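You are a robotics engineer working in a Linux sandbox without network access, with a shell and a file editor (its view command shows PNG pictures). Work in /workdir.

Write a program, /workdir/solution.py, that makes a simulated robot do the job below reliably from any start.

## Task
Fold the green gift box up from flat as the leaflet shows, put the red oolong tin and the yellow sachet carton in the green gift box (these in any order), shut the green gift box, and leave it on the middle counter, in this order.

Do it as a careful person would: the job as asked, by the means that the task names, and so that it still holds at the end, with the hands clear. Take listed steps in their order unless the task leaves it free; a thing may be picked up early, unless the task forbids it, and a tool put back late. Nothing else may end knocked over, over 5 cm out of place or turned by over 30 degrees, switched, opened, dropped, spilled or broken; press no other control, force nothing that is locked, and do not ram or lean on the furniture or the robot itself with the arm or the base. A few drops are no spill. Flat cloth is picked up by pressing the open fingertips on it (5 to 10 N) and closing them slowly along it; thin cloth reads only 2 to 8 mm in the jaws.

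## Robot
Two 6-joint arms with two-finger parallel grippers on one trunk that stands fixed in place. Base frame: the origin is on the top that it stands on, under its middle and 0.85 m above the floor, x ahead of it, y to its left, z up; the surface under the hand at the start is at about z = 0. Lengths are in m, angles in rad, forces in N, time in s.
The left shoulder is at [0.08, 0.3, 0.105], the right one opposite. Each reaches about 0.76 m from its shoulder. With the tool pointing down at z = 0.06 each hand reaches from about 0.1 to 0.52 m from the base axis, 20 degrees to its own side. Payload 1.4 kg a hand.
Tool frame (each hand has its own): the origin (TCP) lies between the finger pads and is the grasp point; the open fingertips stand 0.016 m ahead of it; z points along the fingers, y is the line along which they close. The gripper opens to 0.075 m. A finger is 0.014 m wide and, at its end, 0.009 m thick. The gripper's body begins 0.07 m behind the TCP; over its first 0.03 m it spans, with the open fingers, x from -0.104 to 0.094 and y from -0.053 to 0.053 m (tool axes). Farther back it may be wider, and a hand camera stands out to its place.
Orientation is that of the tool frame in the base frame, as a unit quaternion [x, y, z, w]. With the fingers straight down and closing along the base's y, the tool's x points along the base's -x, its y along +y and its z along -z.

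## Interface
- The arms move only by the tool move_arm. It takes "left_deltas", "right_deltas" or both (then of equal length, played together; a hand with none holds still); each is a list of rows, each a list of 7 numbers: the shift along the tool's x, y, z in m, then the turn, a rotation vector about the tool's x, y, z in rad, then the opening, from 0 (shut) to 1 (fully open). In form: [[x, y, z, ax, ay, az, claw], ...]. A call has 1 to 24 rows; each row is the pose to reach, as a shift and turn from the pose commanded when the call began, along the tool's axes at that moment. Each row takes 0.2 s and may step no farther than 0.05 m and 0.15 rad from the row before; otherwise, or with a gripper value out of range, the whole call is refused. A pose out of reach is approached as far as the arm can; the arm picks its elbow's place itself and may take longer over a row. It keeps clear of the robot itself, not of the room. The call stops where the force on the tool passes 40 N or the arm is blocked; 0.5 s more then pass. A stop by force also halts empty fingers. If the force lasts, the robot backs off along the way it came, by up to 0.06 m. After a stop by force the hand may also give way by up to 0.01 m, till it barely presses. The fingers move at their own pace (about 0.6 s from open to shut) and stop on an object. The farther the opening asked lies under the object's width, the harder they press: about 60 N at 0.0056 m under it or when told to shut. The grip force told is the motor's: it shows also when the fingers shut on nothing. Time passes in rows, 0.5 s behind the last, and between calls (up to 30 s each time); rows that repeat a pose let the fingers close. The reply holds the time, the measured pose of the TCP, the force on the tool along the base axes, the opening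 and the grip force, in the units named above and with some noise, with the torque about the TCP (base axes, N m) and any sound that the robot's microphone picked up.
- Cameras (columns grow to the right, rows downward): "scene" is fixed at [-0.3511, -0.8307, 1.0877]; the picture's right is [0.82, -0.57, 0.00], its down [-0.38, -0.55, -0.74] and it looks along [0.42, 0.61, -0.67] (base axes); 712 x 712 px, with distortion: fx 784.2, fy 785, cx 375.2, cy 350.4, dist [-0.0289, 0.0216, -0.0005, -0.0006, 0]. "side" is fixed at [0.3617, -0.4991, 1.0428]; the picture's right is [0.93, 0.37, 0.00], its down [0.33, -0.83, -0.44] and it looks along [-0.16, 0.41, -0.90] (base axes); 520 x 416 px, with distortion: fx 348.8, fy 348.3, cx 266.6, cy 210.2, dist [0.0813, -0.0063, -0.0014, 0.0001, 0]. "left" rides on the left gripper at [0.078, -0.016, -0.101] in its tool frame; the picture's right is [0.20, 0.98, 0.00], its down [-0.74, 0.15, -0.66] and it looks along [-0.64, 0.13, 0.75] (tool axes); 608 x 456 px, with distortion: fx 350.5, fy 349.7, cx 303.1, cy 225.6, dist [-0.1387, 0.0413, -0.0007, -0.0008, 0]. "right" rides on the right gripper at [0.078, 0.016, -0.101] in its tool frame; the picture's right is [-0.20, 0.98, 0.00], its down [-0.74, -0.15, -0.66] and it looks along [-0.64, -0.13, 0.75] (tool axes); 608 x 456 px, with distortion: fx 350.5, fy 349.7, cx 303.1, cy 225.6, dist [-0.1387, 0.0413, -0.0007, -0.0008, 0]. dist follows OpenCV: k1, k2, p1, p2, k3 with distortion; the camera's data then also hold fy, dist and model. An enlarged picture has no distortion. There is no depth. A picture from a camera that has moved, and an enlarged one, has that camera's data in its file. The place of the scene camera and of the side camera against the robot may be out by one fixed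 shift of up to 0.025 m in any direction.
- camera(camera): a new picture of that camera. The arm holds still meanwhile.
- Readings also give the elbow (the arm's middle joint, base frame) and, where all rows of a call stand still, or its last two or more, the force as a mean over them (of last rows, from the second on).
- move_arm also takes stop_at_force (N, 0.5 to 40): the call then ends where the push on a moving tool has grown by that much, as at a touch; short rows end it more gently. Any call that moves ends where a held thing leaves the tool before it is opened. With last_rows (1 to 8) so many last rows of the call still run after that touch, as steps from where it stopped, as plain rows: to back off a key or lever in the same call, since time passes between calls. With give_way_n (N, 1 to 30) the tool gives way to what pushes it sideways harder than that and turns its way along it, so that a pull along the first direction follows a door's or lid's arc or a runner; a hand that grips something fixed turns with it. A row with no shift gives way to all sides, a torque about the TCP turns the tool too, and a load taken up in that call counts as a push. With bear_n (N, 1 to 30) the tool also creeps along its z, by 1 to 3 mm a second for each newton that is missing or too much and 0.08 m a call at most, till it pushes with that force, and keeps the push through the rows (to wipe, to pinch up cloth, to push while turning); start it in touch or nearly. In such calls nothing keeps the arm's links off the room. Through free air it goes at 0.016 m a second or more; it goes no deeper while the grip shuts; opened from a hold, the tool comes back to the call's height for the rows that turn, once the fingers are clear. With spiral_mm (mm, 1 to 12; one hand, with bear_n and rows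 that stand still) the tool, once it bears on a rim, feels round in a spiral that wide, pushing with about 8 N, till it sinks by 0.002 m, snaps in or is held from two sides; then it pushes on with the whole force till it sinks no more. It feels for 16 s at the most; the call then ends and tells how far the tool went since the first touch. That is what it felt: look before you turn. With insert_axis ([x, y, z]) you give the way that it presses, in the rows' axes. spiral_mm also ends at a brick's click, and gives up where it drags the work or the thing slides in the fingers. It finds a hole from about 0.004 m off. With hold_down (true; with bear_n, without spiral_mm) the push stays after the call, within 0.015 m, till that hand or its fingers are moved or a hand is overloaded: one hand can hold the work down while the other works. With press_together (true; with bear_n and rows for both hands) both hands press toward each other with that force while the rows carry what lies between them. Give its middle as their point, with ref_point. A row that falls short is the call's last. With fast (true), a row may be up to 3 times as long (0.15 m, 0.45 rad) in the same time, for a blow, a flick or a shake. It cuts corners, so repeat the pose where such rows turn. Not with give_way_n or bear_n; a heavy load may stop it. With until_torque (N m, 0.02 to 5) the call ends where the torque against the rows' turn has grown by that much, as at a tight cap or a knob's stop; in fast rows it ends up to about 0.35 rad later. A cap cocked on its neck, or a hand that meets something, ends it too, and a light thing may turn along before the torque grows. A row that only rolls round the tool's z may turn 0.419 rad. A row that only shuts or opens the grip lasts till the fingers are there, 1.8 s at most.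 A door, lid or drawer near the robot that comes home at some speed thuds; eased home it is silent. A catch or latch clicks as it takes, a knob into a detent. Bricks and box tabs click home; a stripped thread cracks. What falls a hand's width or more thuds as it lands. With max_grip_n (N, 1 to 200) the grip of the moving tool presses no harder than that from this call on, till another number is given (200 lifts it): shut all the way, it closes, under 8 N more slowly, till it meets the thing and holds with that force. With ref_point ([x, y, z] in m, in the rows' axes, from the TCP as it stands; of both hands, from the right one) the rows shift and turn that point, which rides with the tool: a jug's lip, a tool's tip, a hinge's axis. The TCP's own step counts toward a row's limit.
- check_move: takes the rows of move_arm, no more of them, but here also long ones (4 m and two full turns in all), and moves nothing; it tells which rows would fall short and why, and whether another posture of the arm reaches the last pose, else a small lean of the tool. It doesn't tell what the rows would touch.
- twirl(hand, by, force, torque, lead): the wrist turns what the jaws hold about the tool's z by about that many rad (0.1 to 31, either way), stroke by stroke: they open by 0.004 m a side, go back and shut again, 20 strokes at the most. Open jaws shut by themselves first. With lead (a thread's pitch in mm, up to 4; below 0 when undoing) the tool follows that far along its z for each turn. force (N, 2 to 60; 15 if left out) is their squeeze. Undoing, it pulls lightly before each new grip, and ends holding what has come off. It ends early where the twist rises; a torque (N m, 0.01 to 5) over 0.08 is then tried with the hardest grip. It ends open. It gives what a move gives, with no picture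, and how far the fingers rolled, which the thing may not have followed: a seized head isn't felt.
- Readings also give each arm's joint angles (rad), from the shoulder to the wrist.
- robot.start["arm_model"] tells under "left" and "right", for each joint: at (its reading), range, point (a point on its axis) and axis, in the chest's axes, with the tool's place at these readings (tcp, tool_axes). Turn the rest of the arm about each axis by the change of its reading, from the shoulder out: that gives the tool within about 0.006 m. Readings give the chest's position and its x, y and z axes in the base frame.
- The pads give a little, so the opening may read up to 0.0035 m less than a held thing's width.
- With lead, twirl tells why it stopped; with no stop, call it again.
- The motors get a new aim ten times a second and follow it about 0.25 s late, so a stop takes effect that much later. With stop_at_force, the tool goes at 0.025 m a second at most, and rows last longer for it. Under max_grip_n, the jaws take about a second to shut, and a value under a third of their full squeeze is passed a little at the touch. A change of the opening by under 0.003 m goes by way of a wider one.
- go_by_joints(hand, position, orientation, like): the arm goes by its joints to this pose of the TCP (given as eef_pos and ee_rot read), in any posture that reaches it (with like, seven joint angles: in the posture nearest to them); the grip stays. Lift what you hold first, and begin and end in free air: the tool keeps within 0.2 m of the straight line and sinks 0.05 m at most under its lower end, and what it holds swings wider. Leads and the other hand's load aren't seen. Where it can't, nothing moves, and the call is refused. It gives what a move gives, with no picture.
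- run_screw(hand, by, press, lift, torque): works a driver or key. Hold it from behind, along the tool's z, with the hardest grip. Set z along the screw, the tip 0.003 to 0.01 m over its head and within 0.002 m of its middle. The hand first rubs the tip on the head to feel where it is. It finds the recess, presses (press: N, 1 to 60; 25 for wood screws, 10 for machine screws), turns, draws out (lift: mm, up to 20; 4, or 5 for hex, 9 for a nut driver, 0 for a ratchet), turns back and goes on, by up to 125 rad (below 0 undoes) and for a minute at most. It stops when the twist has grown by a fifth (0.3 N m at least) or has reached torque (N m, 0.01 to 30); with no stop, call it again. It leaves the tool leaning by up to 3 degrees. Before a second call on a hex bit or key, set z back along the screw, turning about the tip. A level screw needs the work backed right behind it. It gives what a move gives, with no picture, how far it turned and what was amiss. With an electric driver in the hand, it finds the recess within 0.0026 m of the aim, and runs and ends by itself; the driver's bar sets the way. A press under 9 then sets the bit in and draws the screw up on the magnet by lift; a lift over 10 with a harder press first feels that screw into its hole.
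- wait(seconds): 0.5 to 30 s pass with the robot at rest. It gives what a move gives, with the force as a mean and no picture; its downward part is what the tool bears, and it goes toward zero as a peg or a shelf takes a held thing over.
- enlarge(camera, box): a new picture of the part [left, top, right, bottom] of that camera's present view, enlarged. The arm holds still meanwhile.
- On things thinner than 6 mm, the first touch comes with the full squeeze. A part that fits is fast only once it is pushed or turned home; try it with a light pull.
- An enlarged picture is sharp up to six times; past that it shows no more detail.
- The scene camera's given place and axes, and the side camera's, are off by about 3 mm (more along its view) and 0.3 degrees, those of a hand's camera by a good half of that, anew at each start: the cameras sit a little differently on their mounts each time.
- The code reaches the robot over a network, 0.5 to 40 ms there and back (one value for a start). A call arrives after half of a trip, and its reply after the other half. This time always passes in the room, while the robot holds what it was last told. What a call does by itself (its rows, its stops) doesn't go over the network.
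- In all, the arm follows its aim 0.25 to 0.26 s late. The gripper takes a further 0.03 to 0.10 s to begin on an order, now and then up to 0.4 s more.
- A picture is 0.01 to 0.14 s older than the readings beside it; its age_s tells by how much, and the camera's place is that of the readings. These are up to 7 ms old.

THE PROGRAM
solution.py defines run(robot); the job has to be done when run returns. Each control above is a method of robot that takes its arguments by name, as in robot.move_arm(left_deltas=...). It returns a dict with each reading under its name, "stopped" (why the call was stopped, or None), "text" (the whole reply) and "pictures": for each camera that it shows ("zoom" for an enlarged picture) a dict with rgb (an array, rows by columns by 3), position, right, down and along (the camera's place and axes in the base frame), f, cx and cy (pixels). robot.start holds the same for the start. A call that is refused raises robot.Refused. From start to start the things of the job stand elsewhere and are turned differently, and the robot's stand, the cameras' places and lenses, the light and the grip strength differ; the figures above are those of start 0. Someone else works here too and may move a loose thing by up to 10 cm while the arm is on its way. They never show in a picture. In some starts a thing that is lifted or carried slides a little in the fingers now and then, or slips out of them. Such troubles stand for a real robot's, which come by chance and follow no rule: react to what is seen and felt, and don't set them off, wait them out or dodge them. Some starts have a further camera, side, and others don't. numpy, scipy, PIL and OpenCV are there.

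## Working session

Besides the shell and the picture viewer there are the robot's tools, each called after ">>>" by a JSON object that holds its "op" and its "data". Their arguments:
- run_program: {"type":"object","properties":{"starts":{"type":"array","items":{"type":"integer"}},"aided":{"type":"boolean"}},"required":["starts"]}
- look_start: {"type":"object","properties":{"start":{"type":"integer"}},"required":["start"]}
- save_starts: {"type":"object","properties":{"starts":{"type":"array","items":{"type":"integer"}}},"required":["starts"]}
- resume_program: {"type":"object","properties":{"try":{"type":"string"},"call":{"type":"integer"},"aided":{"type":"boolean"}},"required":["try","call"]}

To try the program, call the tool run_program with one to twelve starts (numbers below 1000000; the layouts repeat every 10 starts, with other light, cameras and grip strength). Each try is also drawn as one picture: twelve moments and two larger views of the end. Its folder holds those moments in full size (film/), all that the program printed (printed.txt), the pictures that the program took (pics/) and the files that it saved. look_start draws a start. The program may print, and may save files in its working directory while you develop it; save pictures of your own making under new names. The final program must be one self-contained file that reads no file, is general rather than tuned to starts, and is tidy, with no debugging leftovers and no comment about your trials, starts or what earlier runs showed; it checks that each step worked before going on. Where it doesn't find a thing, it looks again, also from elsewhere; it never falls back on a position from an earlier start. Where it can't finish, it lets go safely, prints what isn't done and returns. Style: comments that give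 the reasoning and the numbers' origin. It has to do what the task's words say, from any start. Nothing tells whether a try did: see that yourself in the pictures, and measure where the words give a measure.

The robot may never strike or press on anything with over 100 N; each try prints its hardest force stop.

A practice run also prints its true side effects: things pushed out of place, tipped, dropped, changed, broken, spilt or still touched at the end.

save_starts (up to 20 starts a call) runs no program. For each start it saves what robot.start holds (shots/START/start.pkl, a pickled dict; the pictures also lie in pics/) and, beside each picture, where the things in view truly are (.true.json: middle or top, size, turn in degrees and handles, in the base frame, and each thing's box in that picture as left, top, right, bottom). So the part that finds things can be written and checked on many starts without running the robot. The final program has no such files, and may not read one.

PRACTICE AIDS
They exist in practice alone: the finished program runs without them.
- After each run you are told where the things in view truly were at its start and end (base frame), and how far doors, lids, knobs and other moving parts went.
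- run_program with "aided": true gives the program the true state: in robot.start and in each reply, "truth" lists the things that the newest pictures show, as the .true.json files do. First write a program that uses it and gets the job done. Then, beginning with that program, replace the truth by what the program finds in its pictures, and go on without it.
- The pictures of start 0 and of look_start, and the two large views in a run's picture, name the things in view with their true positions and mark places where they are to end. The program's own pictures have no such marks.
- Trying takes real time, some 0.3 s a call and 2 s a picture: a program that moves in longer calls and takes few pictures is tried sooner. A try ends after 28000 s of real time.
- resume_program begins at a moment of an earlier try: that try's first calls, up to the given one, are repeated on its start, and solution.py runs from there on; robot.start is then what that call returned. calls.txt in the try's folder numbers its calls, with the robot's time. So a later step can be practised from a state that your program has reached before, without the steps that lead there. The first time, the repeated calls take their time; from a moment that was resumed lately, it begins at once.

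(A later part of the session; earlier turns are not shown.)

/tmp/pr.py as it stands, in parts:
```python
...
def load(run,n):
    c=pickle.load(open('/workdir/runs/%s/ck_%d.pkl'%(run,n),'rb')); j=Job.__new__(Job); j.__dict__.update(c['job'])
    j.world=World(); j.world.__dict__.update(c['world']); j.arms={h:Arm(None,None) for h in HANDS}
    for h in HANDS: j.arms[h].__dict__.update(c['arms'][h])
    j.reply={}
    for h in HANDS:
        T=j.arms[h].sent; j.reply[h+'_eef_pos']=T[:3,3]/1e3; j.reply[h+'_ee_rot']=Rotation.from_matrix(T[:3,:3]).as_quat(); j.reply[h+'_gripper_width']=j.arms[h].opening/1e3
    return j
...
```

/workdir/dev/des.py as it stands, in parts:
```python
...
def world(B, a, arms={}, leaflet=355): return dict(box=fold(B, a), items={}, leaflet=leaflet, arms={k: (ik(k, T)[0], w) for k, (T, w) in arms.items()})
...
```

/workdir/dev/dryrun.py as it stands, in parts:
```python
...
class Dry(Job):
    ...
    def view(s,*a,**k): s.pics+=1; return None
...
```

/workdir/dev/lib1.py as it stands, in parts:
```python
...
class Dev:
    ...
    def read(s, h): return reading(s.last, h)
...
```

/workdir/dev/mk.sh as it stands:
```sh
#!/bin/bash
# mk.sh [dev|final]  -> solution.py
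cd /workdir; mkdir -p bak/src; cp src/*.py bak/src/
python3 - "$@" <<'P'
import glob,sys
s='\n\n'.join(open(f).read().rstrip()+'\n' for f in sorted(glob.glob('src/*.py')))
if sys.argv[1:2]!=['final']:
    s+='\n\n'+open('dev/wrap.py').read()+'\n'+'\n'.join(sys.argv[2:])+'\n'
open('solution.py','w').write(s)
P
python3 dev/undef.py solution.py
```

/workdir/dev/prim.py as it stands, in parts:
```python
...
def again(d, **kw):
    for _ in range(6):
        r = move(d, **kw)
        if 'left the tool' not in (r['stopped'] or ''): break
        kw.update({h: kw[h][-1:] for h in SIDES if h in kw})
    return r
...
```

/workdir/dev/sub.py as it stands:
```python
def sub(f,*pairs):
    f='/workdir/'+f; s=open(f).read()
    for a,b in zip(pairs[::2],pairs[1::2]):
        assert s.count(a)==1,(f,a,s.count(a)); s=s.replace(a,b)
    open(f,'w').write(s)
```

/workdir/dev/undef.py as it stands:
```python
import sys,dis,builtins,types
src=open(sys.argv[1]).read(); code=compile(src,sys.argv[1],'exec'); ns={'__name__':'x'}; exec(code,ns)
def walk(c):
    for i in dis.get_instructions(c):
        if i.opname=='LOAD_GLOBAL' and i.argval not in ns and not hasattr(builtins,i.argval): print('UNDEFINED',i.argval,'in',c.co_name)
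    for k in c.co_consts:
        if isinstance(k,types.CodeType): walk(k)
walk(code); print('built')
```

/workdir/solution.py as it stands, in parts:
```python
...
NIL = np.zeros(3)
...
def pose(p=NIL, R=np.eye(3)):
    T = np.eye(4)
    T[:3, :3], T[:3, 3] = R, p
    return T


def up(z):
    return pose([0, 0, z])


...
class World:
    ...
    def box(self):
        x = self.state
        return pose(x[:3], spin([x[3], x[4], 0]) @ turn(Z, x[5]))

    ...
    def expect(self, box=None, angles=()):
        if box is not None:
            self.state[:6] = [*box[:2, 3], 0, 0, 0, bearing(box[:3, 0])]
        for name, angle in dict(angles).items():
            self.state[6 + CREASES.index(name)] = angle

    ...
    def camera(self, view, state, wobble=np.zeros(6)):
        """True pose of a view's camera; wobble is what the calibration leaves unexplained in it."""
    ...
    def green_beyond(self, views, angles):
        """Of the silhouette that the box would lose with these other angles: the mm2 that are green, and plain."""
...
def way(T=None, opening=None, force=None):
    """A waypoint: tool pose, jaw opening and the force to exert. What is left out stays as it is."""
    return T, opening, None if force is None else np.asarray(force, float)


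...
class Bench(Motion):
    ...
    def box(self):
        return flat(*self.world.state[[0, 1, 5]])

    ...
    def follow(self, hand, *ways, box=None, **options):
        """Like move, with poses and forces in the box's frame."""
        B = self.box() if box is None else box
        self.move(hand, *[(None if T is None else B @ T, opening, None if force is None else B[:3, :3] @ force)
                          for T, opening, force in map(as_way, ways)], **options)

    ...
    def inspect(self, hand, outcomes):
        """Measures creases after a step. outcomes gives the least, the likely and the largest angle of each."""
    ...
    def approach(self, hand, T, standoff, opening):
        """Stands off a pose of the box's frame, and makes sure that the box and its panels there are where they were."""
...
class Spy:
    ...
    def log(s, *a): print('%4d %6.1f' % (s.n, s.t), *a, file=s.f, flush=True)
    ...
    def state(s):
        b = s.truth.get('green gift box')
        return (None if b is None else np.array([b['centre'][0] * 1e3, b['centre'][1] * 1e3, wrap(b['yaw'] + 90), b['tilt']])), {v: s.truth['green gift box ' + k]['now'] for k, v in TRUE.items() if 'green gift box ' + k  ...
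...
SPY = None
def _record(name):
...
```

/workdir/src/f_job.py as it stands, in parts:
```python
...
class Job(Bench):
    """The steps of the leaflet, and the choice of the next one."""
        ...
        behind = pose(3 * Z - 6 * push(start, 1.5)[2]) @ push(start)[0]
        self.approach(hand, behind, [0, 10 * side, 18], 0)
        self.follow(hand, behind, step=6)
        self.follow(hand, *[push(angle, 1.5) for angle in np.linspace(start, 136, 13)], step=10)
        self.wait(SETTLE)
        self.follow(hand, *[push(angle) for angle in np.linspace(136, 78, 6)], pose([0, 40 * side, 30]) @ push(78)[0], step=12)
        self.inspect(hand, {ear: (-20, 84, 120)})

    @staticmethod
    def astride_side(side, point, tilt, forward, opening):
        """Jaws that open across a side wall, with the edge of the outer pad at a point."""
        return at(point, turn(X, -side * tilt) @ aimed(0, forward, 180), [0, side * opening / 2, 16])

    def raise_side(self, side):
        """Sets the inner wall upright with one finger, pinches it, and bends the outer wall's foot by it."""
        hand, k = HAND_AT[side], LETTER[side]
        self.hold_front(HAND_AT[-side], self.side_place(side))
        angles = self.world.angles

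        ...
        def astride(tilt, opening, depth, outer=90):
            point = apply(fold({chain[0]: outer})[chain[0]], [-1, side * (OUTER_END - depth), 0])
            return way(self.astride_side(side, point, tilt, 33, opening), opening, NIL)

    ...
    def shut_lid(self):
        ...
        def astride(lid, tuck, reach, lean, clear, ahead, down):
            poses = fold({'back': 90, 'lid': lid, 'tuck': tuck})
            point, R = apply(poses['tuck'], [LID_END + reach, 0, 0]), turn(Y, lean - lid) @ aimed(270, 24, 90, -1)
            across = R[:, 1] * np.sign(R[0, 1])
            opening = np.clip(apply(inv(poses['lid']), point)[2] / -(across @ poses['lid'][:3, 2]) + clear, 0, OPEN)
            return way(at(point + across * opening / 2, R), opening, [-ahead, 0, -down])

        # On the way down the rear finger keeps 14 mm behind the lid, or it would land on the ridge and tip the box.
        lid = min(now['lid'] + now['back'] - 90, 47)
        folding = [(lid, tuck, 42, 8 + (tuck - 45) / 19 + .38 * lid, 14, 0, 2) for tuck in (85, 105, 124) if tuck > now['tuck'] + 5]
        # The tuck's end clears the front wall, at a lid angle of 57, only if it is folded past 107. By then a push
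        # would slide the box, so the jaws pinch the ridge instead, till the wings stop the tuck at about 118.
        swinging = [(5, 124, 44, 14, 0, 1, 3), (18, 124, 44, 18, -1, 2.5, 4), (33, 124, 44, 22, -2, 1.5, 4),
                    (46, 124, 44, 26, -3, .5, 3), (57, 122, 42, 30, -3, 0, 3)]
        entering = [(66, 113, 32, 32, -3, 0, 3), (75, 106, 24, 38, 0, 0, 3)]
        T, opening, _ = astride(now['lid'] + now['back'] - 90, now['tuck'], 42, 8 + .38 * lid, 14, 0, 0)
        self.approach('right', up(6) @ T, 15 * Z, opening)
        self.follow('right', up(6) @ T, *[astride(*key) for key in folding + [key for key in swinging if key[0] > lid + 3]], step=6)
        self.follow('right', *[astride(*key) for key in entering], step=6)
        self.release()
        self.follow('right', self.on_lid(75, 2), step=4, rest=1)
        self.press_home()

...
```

```bash
cd /workdir; cat > /tmp/ed.py <<'E'
exec(open('dev/sub.py').read())
sub('src/f_job.py',
"""        T, opening, _ = astride(now['lid'] + now['back'] - 90, now['tuck'], 42, 8 + .38 * lid, 14, 0, 0)
        self.approach('right', up(6) @ T, 15 * Z, opening)
        self.follow('right', up(6) @ T, *[astride(*key) for key in folding + [key for key in swinging if key[0] > lid + 3]], step=6)
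""",
"""        T, opening, _ = astride(now['lid'] + now['back'] - 90, now['tuck'], 38, 8 + .38 * lid, 14, 0, 0)
        self.approach('right', up(6) @ T, 15 * Z, opening)
        self.follow('right', up(6) @ T, *[astride(*key) for key in folding], step=6)
        # Once the lid's crease is broken it gives way before the tuck's, so this is the moment to try again.
        if now['lid'] < 20 and self.tries['shut_lid',] < 6 and self.tuck_sticks_up():
            self.follow('right', way(opening=66, force=NIL), way(), way(), up(21) @ T)
            return self.inspect('right', {'tuck': (20, 50, 80), 'lid': (-15, 0, 30)})
        self.follow('right', *[astride(*key) for key in swinging if key[0] > lid + 3], step=6)
""",
"""    @staticmethod
    def on_lid(lid, force):
""",
"""    def tuck_sticks_up(self):
        \"\"\"A tuck that the front finger has slipped off stands up between the jaws, before the hand's camera.\"\"\"
        self.world.expect(angles={'back': 90, 'lid': 4, 'tuck': 45})
        green, _ = self.world.green_beyond([self.view('right')], {'tuck': 112})
        return green > 2500

    @staticmethod
    def on_lid(lid, force):
""")
E
python3 /tmp/ed.py; cat > dev/lidtest.py <<'E'
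_record('green_beyond')
def OFF(job):
    t = [t for t in SPY.start['truth'] if t['name'] == 'green gift box'][0]; y = t['centre'][1] * 1e3
    table = {134: (14, 0), 45: (10, 1), 104: (-6, 0), 41: (14, 1), 108: (6, 1), 29: (-9, 0), 132: (10, 0), 127: (18, 0), 150: (-4, 1), 69: (14, 0)}
    off, alarm = table[min(table, key=lambda k: abs(k - y))]; n = job.tries['shut_lid',] - 1
    return (0 if job.__dict__.get('caught') else max(off - 4 * n, 0) if off > 0 else off * (n == 0)), alarm
_sticks = Job.tuck_sticks_up
def _sticks2(job):
    said = _sticks(job); missed = SPY.state()[1]['tuck'] < 85; off, alarm = OFF(job)
    SPY.log('STICKS off', off, 'said', said, 'missed', missed, {k: SPY.state()[1][k] for k in ('lid', 'tuck')}, SPY.state()[0])
    if missed: return True
    first_catch, job.caught = not job.__dict__.get('caught'), True
    return bool(alarm and first_catch)
Job.tuck_sticks_up = _sticks2
E
dev/mk.sh dev "MAX_TROUBLES=6; MAX_TIME=1400; NOSIDE=True" "$(cat dev/lidtest.py)"; python3 - <<'E'
exec(open('dev/sub.py').read())
sub('solution.py',"self.follow('right', up(6) @ T, *[astride(*key) for key in folding], step=6)","self.follow('right', up(21) @ T, box=self.box() @ pose([-OFF(self)[0], 0, 0]), rest=1); self.follow('right', up(6) @ T, *[astride(*key) for key in folding], step=6, box=self.box() @ pose([-OFF(self)[0], 0, 0]))")
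E
python3 dev/undef.py solution.py; sed -n 1,60p dev/dryrun.py | cut -c1-220; grep -n "def way\|def as_way" -A6 src/*.py | head -30; python3 - <<'E'
import pickle,glob
c=pickle.load(open(sorted(glob.glob('/workdir/runs/096_start174/lk_0_*.pkl')+glob.glob('/workdir/runs/096_start174/lk_*lank.pkl'))[0],'rb')); print(c['n'],c['truth'].get('green gift box'))
E
```

```text
built
built
import sys
exec(open('/workdir/dev/off.py').read())
class Fake:
    class Refused(Exception): pass
    def __init__(s,start):
        s.start=start; s.r={k:v for k,v in start.items() if k!='pictures'}; s.T={h:rd(start,h) for h in HANDS}; s.t=0; s.n=0; s.job=None
    def rep(s):
        s.n+=1
        for h in HANDS:
            s.r[h+'_eef_pos']=s.T[h][:3,3]/1e3; s.r[h+'_ee_rot']=Rotation.from_matrix(s.T[h][:3,:3]).as_quat()
        s.r['stopped']=None; s.r['text']='heard: click' if any(f.function=='press_wall' for f in __import__('inspect').stack(0)) else ''; return dict(s.r)
    def move_arm(s,**k):
        for h in HANDS:
            rows=k.get(h+'_deltas')
            if rows:
                rows=np.array(rows); assert len(rows)<=24
                prev=np.eye(4)
                for r in rows:
                    T=pose(r[:3]*1e3,spin(np.degrees(r[3:6]))); d,a=gap(prev,T); assert d<=50 and a<=8.59,(d,a); prev=T
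                s.T[h]=s.T[h]@prev; n=len(rows)
                w=rows[-1,6]*75
                if w<1: w=s.job.shutw(h)
                s.r[h+'_gripper_width']=w/1e3
        s.t+=.2*n+.5
        return s.rep()
    def wait(s,seconds): s.t+=seconds; return s.rep()
    def go_by_joints(s,**k): return s.rep()
World.green_beyond=lambda s,v,a: np.array([0,2000.])
class Dry(Job):
    def shutw(s,h):
        import inspect as I
        fs=[f for f in I.stack(0)]; names=[f.function for f in fs]
        if 'pick' in names and 'travel' not in names: return ITEMS[[f for f in fs if f.function=='pick'][0].frame.f_locals['name']][1]
        if s.arms[h].load: return ITEMS[s.arms[h].load][1]
        if (s.holder and s.holder[0]==h and isinstance(s.holder[1],str)) or 'raise_side' in names: return 2
        return 0
    def view(s,*a,**k): s.pics+=1; return None
    def look(s,hands=(),ranges=(),earlier=()):
        s.pics+=len(hands)+2; s.world.covariance[:22,:22]=np.eye(22); s.world.agreement=1; s.world.expect(angles=s.world.locked); return []
    def locate(s,name,hand=None): return s.world.items[name]
    def count_in(s,name,hand):
        spots = apply(s.box(), grid((-20, 0, 20), (-40, -20, 0, 20, 40), [20])); s.face(hand, spots.mean(0), spots, lambda rays: rays.any(1).sum()); s.packed.append(name); s.park(hand); return True
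    def feel(s,poses): s.move_together({h:[T] for h,T in poses.items()}); return {h:0 for h in poses}
    def command(s,hand,T,force):
        import inspect as I
        q,m=s.posture(hand,T); rdq=q-offsets(hand,s.world.calibration(hand),q)
        trav=any(f.function=='travel' for f in I.stack(0))
        s.rec.append((hand,q,m,trav,rdq))
        Job.command(s,hand,T,force)
        return forward(hand,rdq)
    def send(s,rows,options):
        for h in rows:
            rec=[r for r in s.rec if r[0]==h]
            g=s.gaps(h,[r[1] for r in rec],rows[h][-1][1] if not s.arms[h].load else 55); tr=rec[0][3]
            for k,v in g.items():
                if len(rows)==2 and k in('other arm','other hand'): continue
                if tr: key=('T',h[0],k if k in('other arm','other hand','robot','leaflet','tin','carton','counter') else 'box'); val=v.min()
                elif k in NAMES or k=='counter': key=('W',h[0],k); val=v[:,IN_FINGERS:IN_HAND+8].min()
                else: key=('W',h[0],k); val=v.min()
                s.worst[key]=min(s.worst.get(key,99),val)
src/d_motion.py:11:def way(T=None, opening=None, force=None):
src/d_motion.py-12-    """A waypoint: tool pose, jaw opening and the force to exert. What is left out stays as it is."""
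src/d_motion.py-13-    return T, opening, None if force is None else np.asarray(force, float)
src/d_motion.py-14-
src/d_motion.py-15-
src/d_motion.py:16:def as_way(point):
src/d_motion.py-17-    return point if isinstance(point, tuple) else way(point)
src/d_motion.py-18-
src/d_motion.py-19-
src/d_motion.py-20-def from_rod(points, a, b):
src/d_motion.py-21-    share = np.clip(dot(points - a, b - a) / dot(b - a, b - a), 0, 1)
src/d_motion.py-22-    return length(points - a - share[..., None] * (b - a))
--
src/e_bench.py:108:    def way_is_free(self, hand, T):
src/e_bench.py-109-        try:
src/e_bench.py-110-            self.travel(hand, T)
src/e_bench.py-111-        except Blocked:
src/e_bench.py-112-            return False
src/e_bench.py-113-        return True
src/e_bench.py-114-
0 {'name': 'green gift box', 'centre': [0.108, 0.108, 0.002], 'size': [0.166, 0.103, 0.003], 'yaw': -92.0, 'tilt': 0, 'foot_top_z': [0.0, 0.003]}
```

```bash
cd /workdir; sed 's/^World.green_beyond=.*/_c=[3000.]\nWorld.green_beyond=lambda s,v,a: np.array([_c.pop() if _c else 0,2000.])/' dev/dryrun.py > /tmp/dry2.py; timeout 300 python3 /tmp/dry2.py 3 2>&1 | tail -4; cp -r src bak/src_097
```

```text
3 fold_wing -1 | 21s 10c 6p cpu0.6 [235, 20, 0]  
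3 shut_lid | 20s 8c 11p cpu1.2 [245, -28, -20] Tr:box=8 Wl:tuck=-12 Wl:wingL=-7 
3 shut_lid | 22s 10c 12p cpu0.8 [245, -28, -20] Wr:tuck=-15 
3 total 935 s 403 calls 240 pics
```

>>> {"op": "run_program", "data": {"starts": [190,191,192,193,194,195,196,197,198,199], "aided": true}}

```text
start 190: the program ran to its end; ended at 1095 s after 616 calls; force stops 0; side effects: none; picture: runs/097_start190/film.png
truly, at the start (base frame, m): green gift box middle [0.097, 0.134, 0.002], turned -96.0 degrees; red oolong tin middle [0.303, 0.415, 0.009], turned 27.0 degrees; green gift box inside top [0.101, 0.134, 0.003], turned -96.0 degrees; yellow sachet carton middle [0.279, -0.076, 0.009], turned -88.0 degrees; middle counter top [0.23, 0.12, 0.0], turned -90.0 degrees; gift box leaflet middle [0.501, 0.184, 0.133], turned -90.0 degrees; green gift box left lid wing middle [0.268, 0.211, 0.002], turned to 0.0 degrees (shut 90.0, open 0.0); green gift box tuck flap middle [0.335, 0.11, 0.002], turned to -0.0 degrees (shut 90.0, open 0.0); green gift box left back ear middle [0.187, 0.228, 0.002], turned to 0.0 degrees (shut 90.0, open 0.0); green gift box lid middle [0.258, 0.118, 0.002], turned to -0.0 degrees (shut 90.0, open 0.0); green gift box back wall middle [0.179, 0.126, 0.002], turned to -0.0 degrees (shut 90.0, open 0.0); green gift box left inner wall middle [0.115, 0.314, 0.002], turned to -0.0 degrees (shut 90.0, open 0.0); green gift box left wall top middle [0.112, 0.281, 0.002], turned to -0.0 degrees (shut 90.0, open 0.0); green gift box left outer wall middle [0.108, 0.247, 0.002], turned to -0.0 degrees (shut 90.0, open 0.0); green gift box right lid wing middle [0.249, 0.024, 0.002], turned to 0.0 degrees (shut 90.0, open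 0.0); white cutlery holder middle [0.444, -0.588, 0.317], turned -88.0 degrees
truly, at the end (base frame, m): green gift box middle [0.257, -0.023, 0.002], turned -109.0 degrees; red oolong tin middle [0.267, -0.025, 0.029], turned -109.0 degrees; green gift box inside top [0.261, -0.024, 0.003], turned -109.0 degrees; yellow sachet carton middle [0.269, -0.027, 0.012], turned -109.0 degrees; middle counter top [0.23, 0.12, 0.0], turned -90.0 degrees; gift box leaflet middle [0.501, 0.184, 0.133], turned -90.0 degrees; green gift box right back ear middle [0.258, -0.108, 0.03], turned to 89.5 degrees (shut 90.0, open 0.0); green gift box right wall top middle [0.232, -0.099, 0.062], turned to 92.3 degrees (shut 90.0, open 0.0); green gift box right outer wall middle [0.23, -0.102, 0.032], turned to 89.6 degrees (shut 90.0, open 0.0); green gift box right inner wall middle [0.233, -0.095, 0.033], turned to 87.1 degrees (shut 90.0, open 0.0); green gift box left wall top middle [0.282, 0.053, 0.063], turned to 84.3 degrees (shut 90.0, open 0.0); green gift box left front ear middle [0.255, 0.063, 0.031], turned to 89.4 degrees (shut 90.0, open 0.0); green gift box right lid wing middle [0.237, -0.087, 0.038], turned to 101.6 degrees (shut 90.0, open 0.0); green gift box left outer wall middle [0.284, 0.057, 0.032], turned to 89.6 degrees (shut 90.0, open 0.0); green gift box left inner wall middle [0.281, 0.05, 0.034], turned to 95.0 degrees (shut 90.0, open 0.0); green gift box left back ear middle [0.309, 0.044, 0.03], turned to 89.5 degrees (shut 90.0, open 0.0)
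truly, parts that move: green gift box left lid wing turns from 90 (shut) to 0 (open) degrees: 0 at the start, -0.4 to 172 on the way, 102.5 at the end; green gift box tuck flap turns from 90 (shut) to 0 (open) degrees: -0 at the start, -0 to 115.4 on the way, 88.2 at the end; green gift box left back ear turns from 90 (shut) to 0 (open) degrees: 0 at the start, -36.7 to 138.7 on the way, 89.5 at the end; green gift box lid turns from 90 (shut) to 0 (open) degrees: -0 at the start, -2.4 to 91.4 on the way, 91.4 at the end; green gift box back wall turns from 90 (shut) to 0 (open) degrees: -0 at the start, -0.1 to 150.6 on the way, 91.3 at the end; green gift box left inner wall turns from 90 (shut) to 0 (open) degrees: -0 at the start, -7 to 110.7 on the way, 95 at the end; green gift box left wall top turns from 90 (shut) to 0 (open) degrees: -0 at the start, -0 to 98.4 on the way, 84.3 at the end; green gift box left outer wall turns from 90 (shut) to 0 (open) degrees: -0 at the start, -0.5 to 89.9 on the way, 89.6 at the end
Starting afresh after set_aside: stopped in row 5 (right hand): the force on the tool changed by as much as was asked; the commanded pose now lies on the row's line, as far along as the tool got
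29 steps; last shut_lid@574 shut_lid@587 None@615 missing 0 cpu 108 MB 226

start 191: the program ran to its end; ended at 1049 s after 582 calls; force stops 0; side effects: none; picture: runs/097_start191/film.png
truly, at the start (base frame, m): green gift box middle [0.147, 0.045, 0.002], turned -122.0 degrees; red oolong tin middle [0.187, 0.395, 0.009], turned -172.0 degrees; green gift box inside top [0.15, 0.043, 0.003], turned -122.0 degrees; yellow sachet carton middle [0.318, -0.242, 0.009], turned 147.0 degrees; middle counter top [0.23, 0.02, 0.0], turned -90.0 degrees; green gift box tuck flap middle [0.349, -0.082, 0.002], turned to -0.0 degrees (shut 90.0, open 0.0); green gift box right lid wing middle [0.234, -0.121, 0.002], turned to 0.0 degrees (shut 90.0, open 0.0); green gift box left inner wall middle [0.243, 0.198, 0.002], turned to -0.0 degrees (shut 90.0, open 0.0); green gift box lid middle [0.285, -0.042, 0.002], turned to -0.0 degrees (shut 90.0, open 0.0); green gift box left wall top middle [0.226, 0.17, 0.002], turned to -0.0 degrees (shut 90.0, open 0.0); green gift box left front ear middle [0.133, 0.175, 0.002], turned to -0.0 degrees (shut 90.0, open 0.0); green gift box left outer wall middle [0.208, 0.141, 0.002], turned to -0.0 degrees (shut 90.0, open 0.0); green gift box right back ear middle [0.161, -0.085, 0.002], turned to 0.0 degrees (shut 90.0, open 0.0); green gift box left lid wing middle [0.335, 0.038, 0.002], turned to 0.0 degrees (shut 90.0, open 0.0); green gift box back wall middle [0.217, 0.001, 0.002], turned to -0.0 degrees (shut 90.0, open 0.0); green gift box left back ear middle [0.27, 0.089, 0.002], turned to 0.0 degrees (shut 90.0, open 0.0)
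truly, at the end (base frame, m): green gift box middle [0.252, -0.02, 0.002], turned -108.0 degrees; red oolong tin middle [0.256, -0.027, 0.029], turned 73.0 degrees; green gift box inside top [0.256, -0.021, 0.003], turned -108.0 degrees; yellow sachet carton middle [0.261, -0.018, 0.012], turned -110.0 degrees; middle counter top [0.23, 0.02, 0.0], turned -90.0 degrees; green gift box right back ear middle [0.255, -0.105, 0.03], turned to 89.5 degrees (shut 90.0, open 0.0); green gift box right wall top middle [0.228, -0.096, 0.063], turned to 87.6 degrees (shut 90.0, open 0.0); green gift box right outer wall middle [0.227, -0.099, 0.032], turned to 89.5 degrees (shut 90.0, open 0.0); green gift box right inner wall middle [0.229, -0.093, 0.033], turned to 91.7 degrees (shut 90.0, open 0.0); green gift box left wall top middle [0.277, 0.056, 0.063], turned to 83.6 degrees (shut 90.0, open 0.0); green gift box right lid wing middle [0.233, -0.085, 0.038], turned to 101.8 degrees (shut 90.0, open 0.0); green gift box left front ear middle [0.249, 0.065, 0.031], turned to 89.4 degrees (shut 90.0, open 0.0); green gift box left outer wall middle [0.278, 0.06, 0.032], turned to 89.6 degrees (shut 90.0, open 0.0); green gift box left inner wall middle [0.276, 0.053, 0.034], turned to 95.7 degrees (shut 90.0, open 0.0); gift box leaflet middle [0.502, 0.108, 0.133], turned -90.0 degrees; green gift box left back ear middle [0.304, 0.048, 0.03], turned to 89.5 degrees (shut 90.0, open 0.0)
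truly, parts that move: green gift box tuck flap turns from 90 (shut) to 0 (open) degrees: -0 at the start, -0 to 115.5 on the way, 88.2 at the end; green gift box right lid wing turns from 90 (shut) to 0 (open) degrees: 0 at the start, -1.4 to 172 on the way, 101.8 at the end; green gift box left inner wall turns from 90 (shut) to 0 (open) degrees: -0 at the start, -7.4 to 108.5 on the way, 95.7 at the end; green gift box lid turns from 90 (shut) to 0 (open) degrees: -0 at the start, -2.6 to 91.4 on the way, 91.4 at the end; green gift box left wall top turns from 90 (shut) to 0 (open) degrees: -0 at the start, -0 to 98.8 on the way, 83.6 at the end; green gift box left front ear turns from 90 (shut) to 0 (open) degrees: -0 at the start, -14.6 to 137.4 on the way, 89.4 at the end; green gift box left outer wall turns from 90 (shut) to 0 (open) degrees: -0 at the start, -0.4 to 89.9 on the way, 89.6 at the end; green gift box right back ear turns from 90 (shut) to 0 (open) degrees: 0 at the start, -36.6 to 140.1 on the way, 89.5 at the end
27 steps; last shut_lid@540 shut_lid@553 None@581 missing 0 cpu 112 MB 223

start 192: the program ran to its end; ended at 1020 s after 574 calls; force stops 0; side effects: none; picture: runs/097_start192/film.png
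truly, at the start (base frame, m): green gift box middle [0.115, 0.104, 0.002], turned -89.0 degrees; red oolong tin middle [0.262, 0.338, 0.009], turned 163.0 degrees; green gift box inside top [0.119, 0.104, 0.003], turned -89.0 degrees; yellow sachet carton middle [0.218, -0.121, 0.009], turned -13.0 degrees; middle counter top [0.23, 0.02, 0.0], turned -90.0 degrees; green gift box left lid wing middle [0.276, 0.201, 0.002], turned to 0.0 degrees (shut 90.0, open 0.0); gift box leaflet middle [0.498, 0.1, 0.133], turned -90.0 degrees; green gift box tuck flap middle [0.354, 0.108, 0.002], turned to -0.0 degrees (shut 90.0, open 0.0); green gift box left back ear middle [0.194, 0.208, 0.002], turned to 0.0 degrees (shut 90.0, open 0.0); green gift box lid middle [0.278, 0.107, 0.002], turned to -0.0 degrees (shut 90.0, open 0.0); green gift box back wall middle [0.198, 0.105, 0.002], turned to -0.0 degrees (shut 90.0, open 0.0); green gift box left inner wall middle [0.112, 0.284, 0.002], turned to -0.0 degrees (shut 90.0, open 0.0); green gift box left wall top middle [0.113, 0.251, 0.002], turned to -0.0 degrees (shut 90.0, open 0.0); green gift box left outer wall middle [0.113, 0.218, 0.002], turned to -0.0 degrees (shut 90.0, open 0.0); green gift box right lid wing middle [0.28, 0.013, 0.002], turned to 0.0 degrees (shut 90.0, open 0.0); green gift box right inner wall middle [0.119, -0.077, 0.002], turned to -0.0 degrees (shut 90.0, open 0.0)
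truly, at the end (base frame, m): green gift box middle [0.251, -0.024, 0.002], turned -108.0 degrees; red oolong tin middle [0.26, -0.025, 0.029], turned 73.0 degrees; green gift box inside top [0.255, -0.025, 0.003], turned -108.0 degrees; yellow sachet carton middle [0.264, -0.022, 0.012], turned 71.0 degrees; middle counter top [0.23, 0.02, 0.0], turned -90.0 degrees; green gift box right back ear middle [0.252, -0.109, 0.03], turned to 89.5 degrees (shut 90.0, open 0.0); green gift box right wall top middle [0.226, -0.1, 0.063], turned to 89.6 degrees (shut 90.0, open 0.0); green gift box right outer wall middle [0.224, -0.103, 0.032], turned to 89.5 degrees (shut 90.0, open 0.0); green gift box left wall top middle [0.276, 0.052, 0.063], turned to 83.7 degrees (shut 90.0, open 0.0); green gift box left front ear middle [0.248, 0.061, 0.031], turned to 89.4 degrees (shut 90.0, open 0.0); green gift box right inner wall middle [0.227, -0.096, 0.033], turned to 89.7 degrees (shut 90.0, open 0.0); green gift box left outer wall middle [0.277, 0.055, 0.032], turned to 89.6 degrees (shut 90.0, open 0.0); green gift box right lid wing middle [0.231, -0.088, 0.038], turned to 101.9 degrees (shut 90.0, open 0.0); green gift box left inner wall middle [0.275, 0.048, 0.034], turned to 95.6 degrees (shut 90.0, open 0.0); gift box leaflet middle [0.498, 0.1, 0.133], turned -90.0 degrees; green gift box left back ear middle [0.303, 0.043, 0.03], turned to 89.5 degrees (shut 90.0, open 0.0)
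truly, parts that move: green gift box left lid wing turns from 90 (shut) to 0 (open) degrees: 0 at the start, -0.1 to 172 on the way, 101 at the end; green gift box tuck flap turns from 90 (shut) to 0 (open) degrees: -0 at the start, -0 to 115.5 on the way, 88.2 at the end; green gift box left back ear turns from 90 (shut) to 0 (open) degrees: 0 at the start, -28.4 to 138.4 on the way, 89.5 at the end; green gift box lid turns from 90 (shut) to 0 (open) degrees: -0 at the start, -1.9 to 91.4 on the way, 91.4 at the end; green gift box back wall turns from 90 (shut) to 0 (open) degrees: -0 at the start, -0.2 to 148.6 on the way, 91.3 at the end; green gift box left inner wall turns from 90 (shut) to 0 (open) degrees: -0 at the start, -8.9 to 110.8 on the way, 95.6 at the end; green gift box left wall top turns from 90 (shut) to 0 (open) degrees: -0 at the start, -0 to 98.6 on the way, 83.7 at the end; green gift box left outer wall turns from 90 (shut) to 0 (open) degrees: -0 at the start, -0.1 to 90 on the way, 89.6 at the end
26 steps; last fold_w-1@510 shut_lid@541 None@573 missing 0 cpu 108 MB 222

start 193: the program ran to its end; ended at 1045 s after 592 calls; force stops 0; side effects: none; picture: runs/097_start193/film.png
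truly, at the start (base frame, m): green gift box middle [0.133, 0.041, 0.002], turned -84.0 degrees; red oolong tin middle [0.328, 0.323, 0.009], turned -174.0 degrees; green gift box inside top [0.137, 0.041, 0.003], turned -84.0 degrees; yellow sachet carton middle [0.315, -0.208, 0.009], turned -25.0 degrees; middle counter top [0.23, 0.02, 0.0], turned -90.0 degrees; gift box leaflet middle [0.498, 0.119, 0.133], turned -90.0 degrees; green gift box left lid wing middle [0.284, 0.152, 0.002], turned to 0.0 degrees (shut 90.0, open 0.0); green gift box tuck flap middle [0.371, 0.067, 0.002], turned to -0.0 degrees (shut 90.0, open 0.0); green gift box left back ear middle [0.202, 0.152, 0.002], turned to 0.0 degrees (shut 90.0, open 0.0); green gift box lid middle [0.294, 0.059, 0.002], turned to -0.0 degrees (shut 90.0, open 0.0); green gift box right lid wing middle [0.305, -0.035, 0.002], turned to 0.0 degrees (shut 90.0, open 0.0); green gift box right inner wall middle [0.153, -0.139, 0.002], turned to -0.0 degrees (shut 90.0, open 0.0); green gift box left inner wall middle [0.113, 0.221, 0.002], turned to -0.0 degrees (shut 90.0, open 0.0); green gift box right back ear middle [0.224, -0.052, 0.002], turned to 0.0 degrees (shut 90.0, open 0.0); green gift box left wall top middle [0.117, 0.188, 0.002], turned to -0.0 degrees (shut 90.0, open 0.0); green gift box back wall middle [0.215, 0.05, 0.002], turned to -0.0 degrees (shut 90.0, open 0.0)
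truly, at the end (base frame, m): green gift box middle [0.242, -0.026, 0.002], turned -108.0 degrees; red oolong tin middle [0.249, -0.029, 0.029], turned 73.0 degrees; green gift box inside top [0.246, -0.027, 0.003], turned -108.0 degrees; yellow sachet carton middle [0.252, -0.025, 0.012], turned 73.0 degrees; middle counter top [0.23, 0.02, 0.0], turned -90.0 degrees; green gift box right back ear middle [0.244, -0.111, 0.03], turned to 89.5 degrees (shut 90.0, open 0.0); green gift box right wall top middle [0.217, -0.102, 0.063], turned to 89.6 degrees (shut 90.0, open 0.0); green gift box right outer wall middle [0.216, -0.105, 0.032], turned to 89.5 degrees (shut 90.0, open 0.0); green gift box left wall top middle [0.267, 0.05, 0.063], turned to 85.2 degrees (shut 90.0, open 0.0); green gift box left front ear middle [0.239, 0.059, 0.031], turned to 89.4 degrees (shut 90.0, open 0.0); green gift box right inner wall middle [0.218, -0.099, 0.033], turned to 89.7 degrees (shut 90.0, open 0.0); green gift box left outer wall middle [0.268, 0.053, 0.032], turned to 89.6 degrees (shut 90.0, open 0.0); gift box leaflet middle [0.498, 0.119, 0.133], turned -90.0 degrees; green gift box right lid wing middle [0.222, -0.091, 0.038], turned to 101.4 degrees (shut 90.0, open 0.0); green gift box left inner wall middle [0.266, 0.047, 0.033], turned to 94.1 degrees (shut 90.0, open 0.0); green gift box left back ear middle [0.294, 0.041, 0.03], turned to 89.5 degrees (shut 90.0, open 0.0)
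truly, parts that move: green gift box left lid wing turns from 90 (shut) to 0 (open) degrees: 0 at the start, -0.7 to 168.3 on the way, 97.4 at the end; green gift box tuck flap turns from 90 (shut) to 0 (open) degrees: -0 at the start, -0 to 115.5 on the way, 88.2 at the end; green gift box left back ear turns from 90 (shut) to 0 (open) degrees: 0 at the start, -26.8 to 145.5 on the way, 89.5 at the end; green gift box lid turns from 90 (shut) to 0 (open) degrees: -0 at the start, -2.1 to 91.4 on the way, 91.4 at the end; green gift box right lid wing turns from 90 (shut) to 0 (open) degrees: 0 at the start, -1.3 to 172 on the way, 101.4 at the end; green gift box right inner wall turns from 90 (shut) to 0 (open) degrees: -0 at the start, -8.2 to 109.1 on the way, 89.7 at the end; green gift box left inner wall turns from 90 (shut) to 0 (open) degrees: -0 at the start, -7.1 to 110.2 on the way, 94.1 at the end; green gift box right back ear turns from 90 (shut) to 0 (open) degrees: 0 at the start, -26.8 to 137.5 on the way, 89.5 at the end
28 steps; last shut_lid@557 shut_lid@569 None@591 missing 0 cpu 114 MB 225

start 194: the program ran to its end; ended at 1003 s after 561 calls; force stops 0; side effects: none; picture: runs/097_start194/film.png
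truly, at the start (base frame, m): green gift box middle [0.108, 0.108, 0.002], turned -92.0 degrees; red oolong tin middle [0.233, 0.341, 0.009], turned 123.0 degrees; green gift box inside top [0.112, 0.108, 0.003], turned -92.0 degrees; yellow sachet carton middle [0.248, -0.098, 0.009], turned -125.0 degrees; middle counter top [0.23, 0.02, 0.0], turned -90.0 degrees; gift box leaflet middle [0.502, 0.128, 0.133], turned -90.0 degrees; green gift box left lid wing middle [0.273, 0.197, 0.002], turned to 0.0 degrees (shut 90.0, open 0.0); green gift box tuck flap middle [0.347, 0.101, 0.002], turned to -0.0 degrees (shut 90.0, open 0.0); green gift box left back ear middle [0.191, 0.208, 0.002], turned to 0.0 degrees (shut 90.0, open 0.0); green gift box lid middle [0.27, 0.103, 0.002], turned to -0.0 degrees (shut 90.0, open 0.0); green gift box back wall middle [0.19, 0.105, 0.002], turned to -0.0 degrees (shut 90.0, open 0.0); green gift box left inner wall middle [0.113, 0.289, 0.002], turned to -0.0 degrees (shut 90.0, open 0.0); green gift box left wall top middle [0.112, 0.256, 0.002], turned to -0.0 degrees (shut 90.0, open 0.0); green gift box left outer wall middle [0.111, 0.222, 0.002], turned to -0.0 degrees (shut 90.0, open 0.0); green gift box right lid wing middle [0.267, 0.009, 0.002], turned to 0.0 degrees (shut 90.0, open 0.0); green gift box right back ear middle [0.185, 0.003, 0.002], turned to 0.0 degrees (shut 90.0, open 0.0)
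truly, at the end (base frame, m): green gift box middle [0.26, -0.023, 0.002], turned -108.0 degrees; red oolong tin middle [0.267, -0.027, 0.029], turned 73.0 degrees; green gift box inside top [0.264, -0.024, 0.003], turned -108.0 degrees; yellow sachet carton middle [0.27, -0.019, 0.012], turned -108.0 degrees; middle counter top [0.23, 0.02, 0.0], turned -90.0 degrees; green gift box right back ear middle [0.262, -0.108, 0.03], turned to 89.5 degrees (shut 90.0, open 0.0); green gift box right wall top middle [0.235, -0.099, 0.063], turned to 87.3 degrees (shut 90.0, open 0.0); gift box leaflet middle [0.502, 0.128, 0.133], turned -90.0 degrees; green gift box right outer wall middle [0.234, -0.102, 0.032], turned to 89.5 degrees (shut 90.0, open 0.0); green gift box left wall top middle [0.284, 0.054, 0.063], turned to 85.0 degrees (shut 90.0, open 0.0); green gift box left front ear middle [0.256, 0.063, 0.031], turned to 89.4 degrees (shut 90.0, open 0.0); green gift box left outer wall middle [0.285, 0.057, 0.032], turned to 89.6 degrees (shut 90.0, open 0.0); green gift box right inner wall middle [0.236, -0.095, 0.033], turned to 92.0 degrees (shut 90.0, open 0.0); green gift box right lid wing middle [0.24, -0.087, 0.038], turned to 101.5 degrees (shut 90.0, open 0.0); green gift box left inner wall middle [0.283, 0.05, 0.033], turned to 94.3 degrees (shut 90.0, open 0.0); green gift box left back ear middle [0.311, 0.045, 0.03], turned to 89.5 degrees (shut 90.0, open 0.0)
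truly, parts that move: green gift box left lid wing turns from 90 (shut) to 0 (open) degrees: 0 at the start, -0.8 to 172 on the way, 101.1 at the end; green gift box tuck flap turns from 90 (shut) to 0 (open) degrees: -0 at the start, -0 to 115.5 on the way, 88.2 at the end; green gift box left back ear turns from 90 (shut) to 0 (open) degrees: 0 at the start, -30.7 to 141.6 on the way, 89.5 at the end; green gift box lid turns from 90 (shut) to 0 (open) degrees: -0 at the start, -2.5 to 91.4 on the way, 91.4 at the end; green gift box back wall turns from 90 (shut) to 0 (open) degrees: -0 at the start, -0.1 to 149.1 on the way, 91.3 at the end; green gift box left inner wall turns from 90 (shut) to 0 (open) degrees: -0 at the start, -7 to 110.2 on the way, 94.3 at the end; green gift box left wall top turns from 90 (shut) to 0 (open) degrees: -0 at the start, -0 to 98.3 on the way, 85 at the end; green gift box left outer wall turns from 90 (shut) to 0 (open) degrees: -0 at the start, -0 to 89.9 on the way, 89.6 at the end
25 steps; last shut_lid@516 shut_lid@534 None@560 missing 0 cpu 113 MB 225

start 195: the program ran to its end; ended at 1033 s after 571 calls; force stops 0; side effects: none; picture: runs/097_start195/film.png
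truly, at the start (base frame, m): green gift box middle [0.139, 0.029, 0.002], turned -93.0 degrees; red oolong tin middle [0.27, 0.369, 0.009], turned 16.0 degrees; green gift box inside top [0.143, 0.029, 0.003], turned -93.0 degrees; yellow sachet carton middle [0.25, -0.222, 0.009], turned -67.0 degrees; middle counter top [0.23, 0.02, 0.0], turned -90.0 degrees; gift box leaflet middle [0.502, 0.092, 0.133], turned -90.0 degrees; green gift box left lid wing middle [0.307, 0.114, 0.002], turned to 0.0 degrees (shut 90.0, open 0.0); green gift box left back ear middle [0.225, 0.127, 0.002], turned to 0.0 degrees (shut 90.0, open 0.0); green gift box right lid wing middle [0.296, -0.074, 0.002], turned to 0.0 degrees (shut 90.0, open 0.0); green gift box left inner wall middle [0.149, 0.21, 0.002], turned to -0.0 degrees (shut 90.0, open 0.0); green gift box left wall top middle [0.147, 0.177, 0.002], turned to -0.0 degrees (shut 90.0, open 0.0); green gift box tuck flap middle [0.377, 0.016, 0.002], turned to -0.0 degrees (shut 90.0, open 0.0); green gift box right back ear middle [0.213, -0.078, 0.002], turned to 0.0 degrees (shut 90.0, open 0.0); green gift box lid middle [0.301, 0.02, 0.002], turned to -0.0 degrees (shut 90.0, open 0.0); green gift box left outer wall middle [0.145, 0.143, 0.002], turned to -0.0 degrees (shut 90.0, open 0.0); green gift box right inner wall middle [0.128, -0.151, 0.002], turned to -0.0 degrees (shut 90.0, open 0.0)
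truly, at the end (base frame, m): green gift box middle [0.25, -0.021, 0.002], turned -109.0 degrees; red oolong tin middle [0.258, -0.023, 0.029], turned -109.0 degrees; green gift box inside top [0.254, -0.022, 0.003], turned -109.0 degrees; yellow sachet carton middle [0.261, -0.019, 0.012], turned 71.0 degrees; middle counter top [0.23, 0.02, 0.0], turned -90.0 degrees; green gift box right back ear middle [0.251, -0.106, 0.03], turned to 89.5 degrees (shut 90.0, open 0.0); green gift box right wall top middle [0.224, -0.097, 0.063], turned to 90.1 degrees (shut 90.0, open 0.0); green gift box right outer wall middle [0.223, -0.1, 0.032], turned to 89.5 degrees (shut 90.0, open 0.0); green gift box left wall top middle [0.276, 0.055, 0.063], turned to 84.2 degrees (shut 90.0, open 0.0); green gift box right inner wall middle [0.225, -0.093, 0.033], turned to 89.2 degrees (shut 90.0, open 0.0); green gift box left front ear middle [0.248, 0.065, 0.031], turned to 89.4 degrees (shut 90.0, open 0.0); green gift box right lid wing middle [0.229, -0.085, 0.038], turned to 101.5 degrees (shut 90.0, open 0.0); green gift box left outer wall middle [0.277, 0.058, 0.032], turned to 89.6 degrees (shut 90.0, open 0.0); green gift box left inner wall middle [0.274, 0.052, 0.034], turned to 95.1 degrees (shut 90.0, open 0.0); green gift box left back ear middle [0.302, 0.046, 0.03], turned to 89.5 degrees (shut 90.0, open 0.0); green gift box left lid wing middle [0.273, 0.043, 0.038], turned to 101.5 degrees (shut 90.0, open 0.0)
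truly, parts that move: green gift box left lid wing turns from 90 (shut) to 0 (open) degrees: 0 at the start, -0.6 to 172 on the way, 101.5 at the end; green gift box left back ear turns from 90 (shut) to 0 (open) degrees: 0 at the start, -28.7 to 142.9 on the way, 89.5 at the end; green gift box right lid wing turns from 90 (shut) to 0 (open) degrees: 0 at the start, -1.4 to 172 on the way, 101.5 at the end; green gift box left inner wall turns from 90 (shut) to 0 (open) degrees: -0 at the start, -7 to 111.2 on the way, 95.1 at the end; green gift box left wall top turns from 90 (shut) to 0 (open) degrees: -0 at the start, -0 to 98.7 on the way, 84.2 at the end; green gift box tuck flap turns from 90 (shut) to 0 (open) degrees: -0 at the start, -0 to 115.5 on the way, 88.2 at the end; green gift box right back ear turns from 90 (shut) to 0 (open) degrees: 0 at the start, -28.7 to 140 on the way, 89.5 at the end; green gift box lid turns from 90 (shut) to 0 (open) degrees: -0 at the start, -2.2 to 91.4 on the way, 91.4 at the end
26 steps; last fold_w-1@511 shut_lid@541 None@570 missing 0 cpu 108 MB 225

start 196: the program ran to its end; ended at 1042 s after 574 calls; force stops 0; side effects: none; picture: runs/097_start196/film.png
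truly, at the start (base frame, m): green gift box middle [0.122, 0.132, 0.002], turned -77.0 degrees; red oolong tin middle [0.328, 0.458, 0.009], turned 105.0 degrees; green gift box inside top [0.126, 0.133, 0.003], turned -77.0 degrees; yellow sachet carton middle [0.387, -0.088, 0.009], turned 106.0 degrees; middle counter top [0.23, 0.12, 0.0], turned -90.0 degrees; green gift box left inner wall middle [0.082, 0.309, 0.002], turned to -0.0 degrees (shut 90.0, open 0.0); green gift box left lid wing middle [0.259, 0.26, 0.002], turned to 0.0 degrees (shut 90.0, open 0.0); green gift box left wall top middle [0.089, 0.277, 0.002], turned to -0.0 degrees (shut 90.0, open 0.0); green gift box left back ear middle [0.178, 0.25, 0.002], turned to 0.0 degrees (shut 90.0, open 0.0); green gift box left outer wall middle [0.097, 0.244, 0.002], turned to -0.0 degrees (shut 90.0, open 0.0); white cutlery holder middle [0.444, -0.588, 0.317], turned -88.0 degrees; green gift box right inner wall middle [0.162, -0.044, 0.002], turned to -0.0 degrees (shut 90.0, open 0.0); green gift box left front ear middle [0.021, 0.215, 0.002], turned to -0.0 degrees (shut 90.0, open 0.0); folded tissue middle [0.117, -0.522, 0.001]; green gift box lid middle [0.28, 0.168, 0.002], turned to -0.0 degrees (shut 90.0, open 0.0); green gift box tuck flap middle [0.355, 0.185, 0.002], turned to -0.0 degrees (shut 90.0, open 0.0)
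truly, at the end (base frame, m): green gift box middle [0.248, -0.022, 0.002], turned -109.0 degrees; red oolong tin middle [0.256, -0.029, 0.029], turned 74.0 degrees; green gift box inside top [0.252, -0.023, 0.003], turned -109.0 degrees; yellow sachet carton middle [0.261, -0.021, 0.012], turned -108.0 degrees; middle counter top [0.23, 0.12, 0.0], turned -90.0 degrees; gift box leaflet middle [0.497, 0.217, 0.133], turned -92.0 degrees; green gift box right back ear middle [0.249, -0.107, 0.03], turned to 89.5 degrees (shut 90.0, open 0.0); green gift box right wall top middle [0.223, -0.098, 0.063], turned to 85.7 degrees (shut 90.0, open 0.0); green gift box right outer wall middle [0.222, -0.101, 0.032], turned to 89.6 degrees (shut 90.0, open 0.0); green gift box right inner wall middle [0.224, -0.095, 0.033], turned to 93.6 degrees (shut 90.0, open 0.0); green gift box right lid wing middle [0.228, -0.087, 0.038], turned to 101.5 degrees (shut 90.0, open 0.0); green gift box left wall top middle [0.274, 0.054, 0.063], turned to 86.7 degrees (shut 90.0, open 0.0); green gift box left front ear middle [0.246, 0.063, 0.031], turned to 89.4 degrees (shut 90.0, open 0.0); green gift box left outer wall middle [0.275, 0.057, 0.032], turned to 89.6 degrees (shut 90.0, open 0.0); green gift box left inner wall middle [0.272, 0.05, 0.033], turned to 92.7 degrees (shut 90.0, open 0.0); green gift box right front ear middle [0.195, -0.089, 0.031], turned to 89.4 degrees (shut 90.0, open 0.0)
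truly, parts that move: green gift box left inner wall turns from 90 (shut) to 0 (open) degrees: -0 at the start, -7.1 to 111.4 on the way, 92.7 at the end; green gift box left lid wing turns from 90 (shut) to 0 (open) degrees: 0 at the start, -0.6 to 172 on the way, 101.8 at the end; green gift box left wall top turns from 90 (shut) to 0 (open) degrees: -0 at the start, -0 to 99.2 on the way, 86.7 at the end; green gift box left back ear turns from 90 (shut) to 0 (open) degrees: 0 at the start, -29.1 to 144 on the way, 89.4 at the end; green gift box left outer wall turns from 90 (shut) to 0 (open) degrees: -0 at the start, -0.7 to 90 on the way, 89.6 at the end; green gift box right inner wall turns from 90 (shut) to 0 (open) degrees: -0 at the start, -6.9 to 109.8 on the way, 93.6 at the end; green gift box left front ear turns from 90 (shut) to 0 (open) degrees: -0 at the start, -14 to 135.6 on the way, 89.4 at the end; green gift box lid turns from 90 (shut) to 0 (open) degrees: -0 at the start, -2.3 to 91.4 on the way, 91.4 at the end
26 steps; last shut_lid@529 shut_lid@547 None@573 missing 0 cpu 110 MB 225

start 197: the program ran to its end; ended at 1066 s after 605 calls; force stops 0; side effects: none; picture: runs/097_start197/film.png
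truly, at the start (base frame, m): green gift box middle [0.096, 0.127, 0.002], turned -88.0 degrees; red oolong tin middle [0.297, 0.433, 0.009], turned -178.0 degrees; green gift box inside top [0.1, 0.127, 0.003], turned -88.0 degrees; yellow sachet carton middle [0.194, -0.14, 0.009], turned -164.0 degrees; middle counter top [0.23, 0.12, 0.0], turned -90.0 degrees; green gift box left inner wall middle [0.089, 0.308, 0.002], turned to -0.0 degrees (shut 90.0, open 0.0); green gift box left wall top middle [0.09, 0.275, 0.002], turned to -0.0 degrees (shut 90.0, open 0.0); green gift box left back ear middle [0.172, 0.233, 0.002], turned to 0.0 degrees (shut 90.0, open 0.0); green gift box left lid wing middle [0.255, 0.228, 0.002], turned to 0.0 degrees (shut 90.0, open 0.0); green gift box left outer wall middle [0.091, 0.241, 0.002], turned to -0.0 degrees (shut 90.0, open 0.0); white cutlery holder middle [0.444, -0.588, 0.317], turned -88.0 degrees; green gift box left front ear middle [0.011, 0.226, 0.002], turned to -0.0 degrees (shut 90.0, open 0.0); folded tissue middle [0.117, -0.522, 0.001]; green gift box right lid wing middle [0.263, 0.04, 0.002], turned to 0.0 degrees (shut 90.0, open 0.0); green gift box right inner wall middle [0.104, -0.054, 0.002], turned to -0.0 degrees (shut 90.0, open 0.0); green gift box right back ear middle [0.181, 0.028, 0.002], turned to 0.0 degrees (shut 90.0, open 0.0)
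truly, at the end (base frame, m): green gift box middle [0.248, -0.025, 0.002], turned -110.0 degrees; red oolong tin middle [0.255, -0.028, 0.029], turned 70.0 degrees; yellow sachet carton middle [0.258, -0.024, 0.012], turned -108.0 degrees; middle counter top [0.23, 0.12, 0.0], turned -90.0 degrees; gift box leaflet middle [0.496, 0.193, 0.133], turned -89.0 degrees; green gift box right back ear middle [0.247, -0.11, 0.03], turned to 89.5 degrees (shut 90.0, open 0.0); green gift box right wall top middle [0.22, -0.101, 0.063], turned to 88.2 degrees (shut 90.0, open 0.0); green gift box right outer wall middle [0.219, -0.104, 0.032], turned to 89.5 degrees (shut 90.0, open 0.0); green gift box right inner wall middle [0.222, -0.097, 0.033], turned to 91.1 degrees (shut 90.0, open 0.0); green gift box left wall top middle [0.276, 0.05, 0.063], turned to 84.2 degrees (shut 90.0, open 0.0); green gift box left front ear middle [0.248, 0.06, 0.031], turned to 89.4 degrees (shut 90.0, open 0.0); green gift box right lid wing middle [0.226, -0.089, 0.038], turned to 101.9 degrees (shut 90.0, open 0.0); green gift box left outer wall middle [0.277, 0.053, 0.032], turned to 89.6 degrees (shut 90.0, open 0.0); green gift box left inner wall middle [0.274, 0.046, 0.034], turned to 95.1 degrees (shut 90.0, open 0.0); green gift box left back ear middle [0.302, 0.04, 0.03], turned to 89.5 degrees (shut 90.0, open 0.0); green gift box left lid wing middle [0.273, 0.038, 0.038], turned to 100.8 degrees (shut 90.0, open 0.0)
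truly, parts that move: green gift box left inner wall turns from 90 (shut) to 0 (open) degrees: -0 at the start, -7.4 to 111.3 on the way, 95.1 at the end; green gift box left wall top turns from 90 (shut) to 0 (open) degrees: -0 at the start, -0 to 98.3 on the way, 84.2 at the end; green gift box left back ear turns from 90 (shut) to 0 (open) degrees: 0 at the start, -32.7 to 142.8 on the way, 89.5 at the end; green gift box left lid wing turns from 90 (shut) to 0 (open) degrees: 0 at the start, -0.2 to 172 on the way, 100.8 at the end; green gift box left outer wall turns from 90 (shut) to 0 (open) degrees: -0 at the start, -0.7 to 90 on the way, 89.6 at the end; green gift box left front ear turns from 90 (shut) to 0 (open) degrees: -0 at the start, -12.8 to 137.2 on the way, 89.4 at the end; green gift box right lid wing turns from 90 (shut) to 0 (open) degrees: 0 at the start, -1.4 to 172 on the way, 101.9 at the end; green gift box right inner wall turns from 90 (shut) to 0 (open) degrees: -0 at the start, -7.1 to 109.1 on the way, 91.1 at the end
27 steps; last shut_lid@555 shut_lid@581 None@604 missing 0 cpu 117 MB 224

start 198: the program ran to its end; ended at 1067 s after 594 calls; force stops 0; side effects: none; picture: runs/097_start198/film.png
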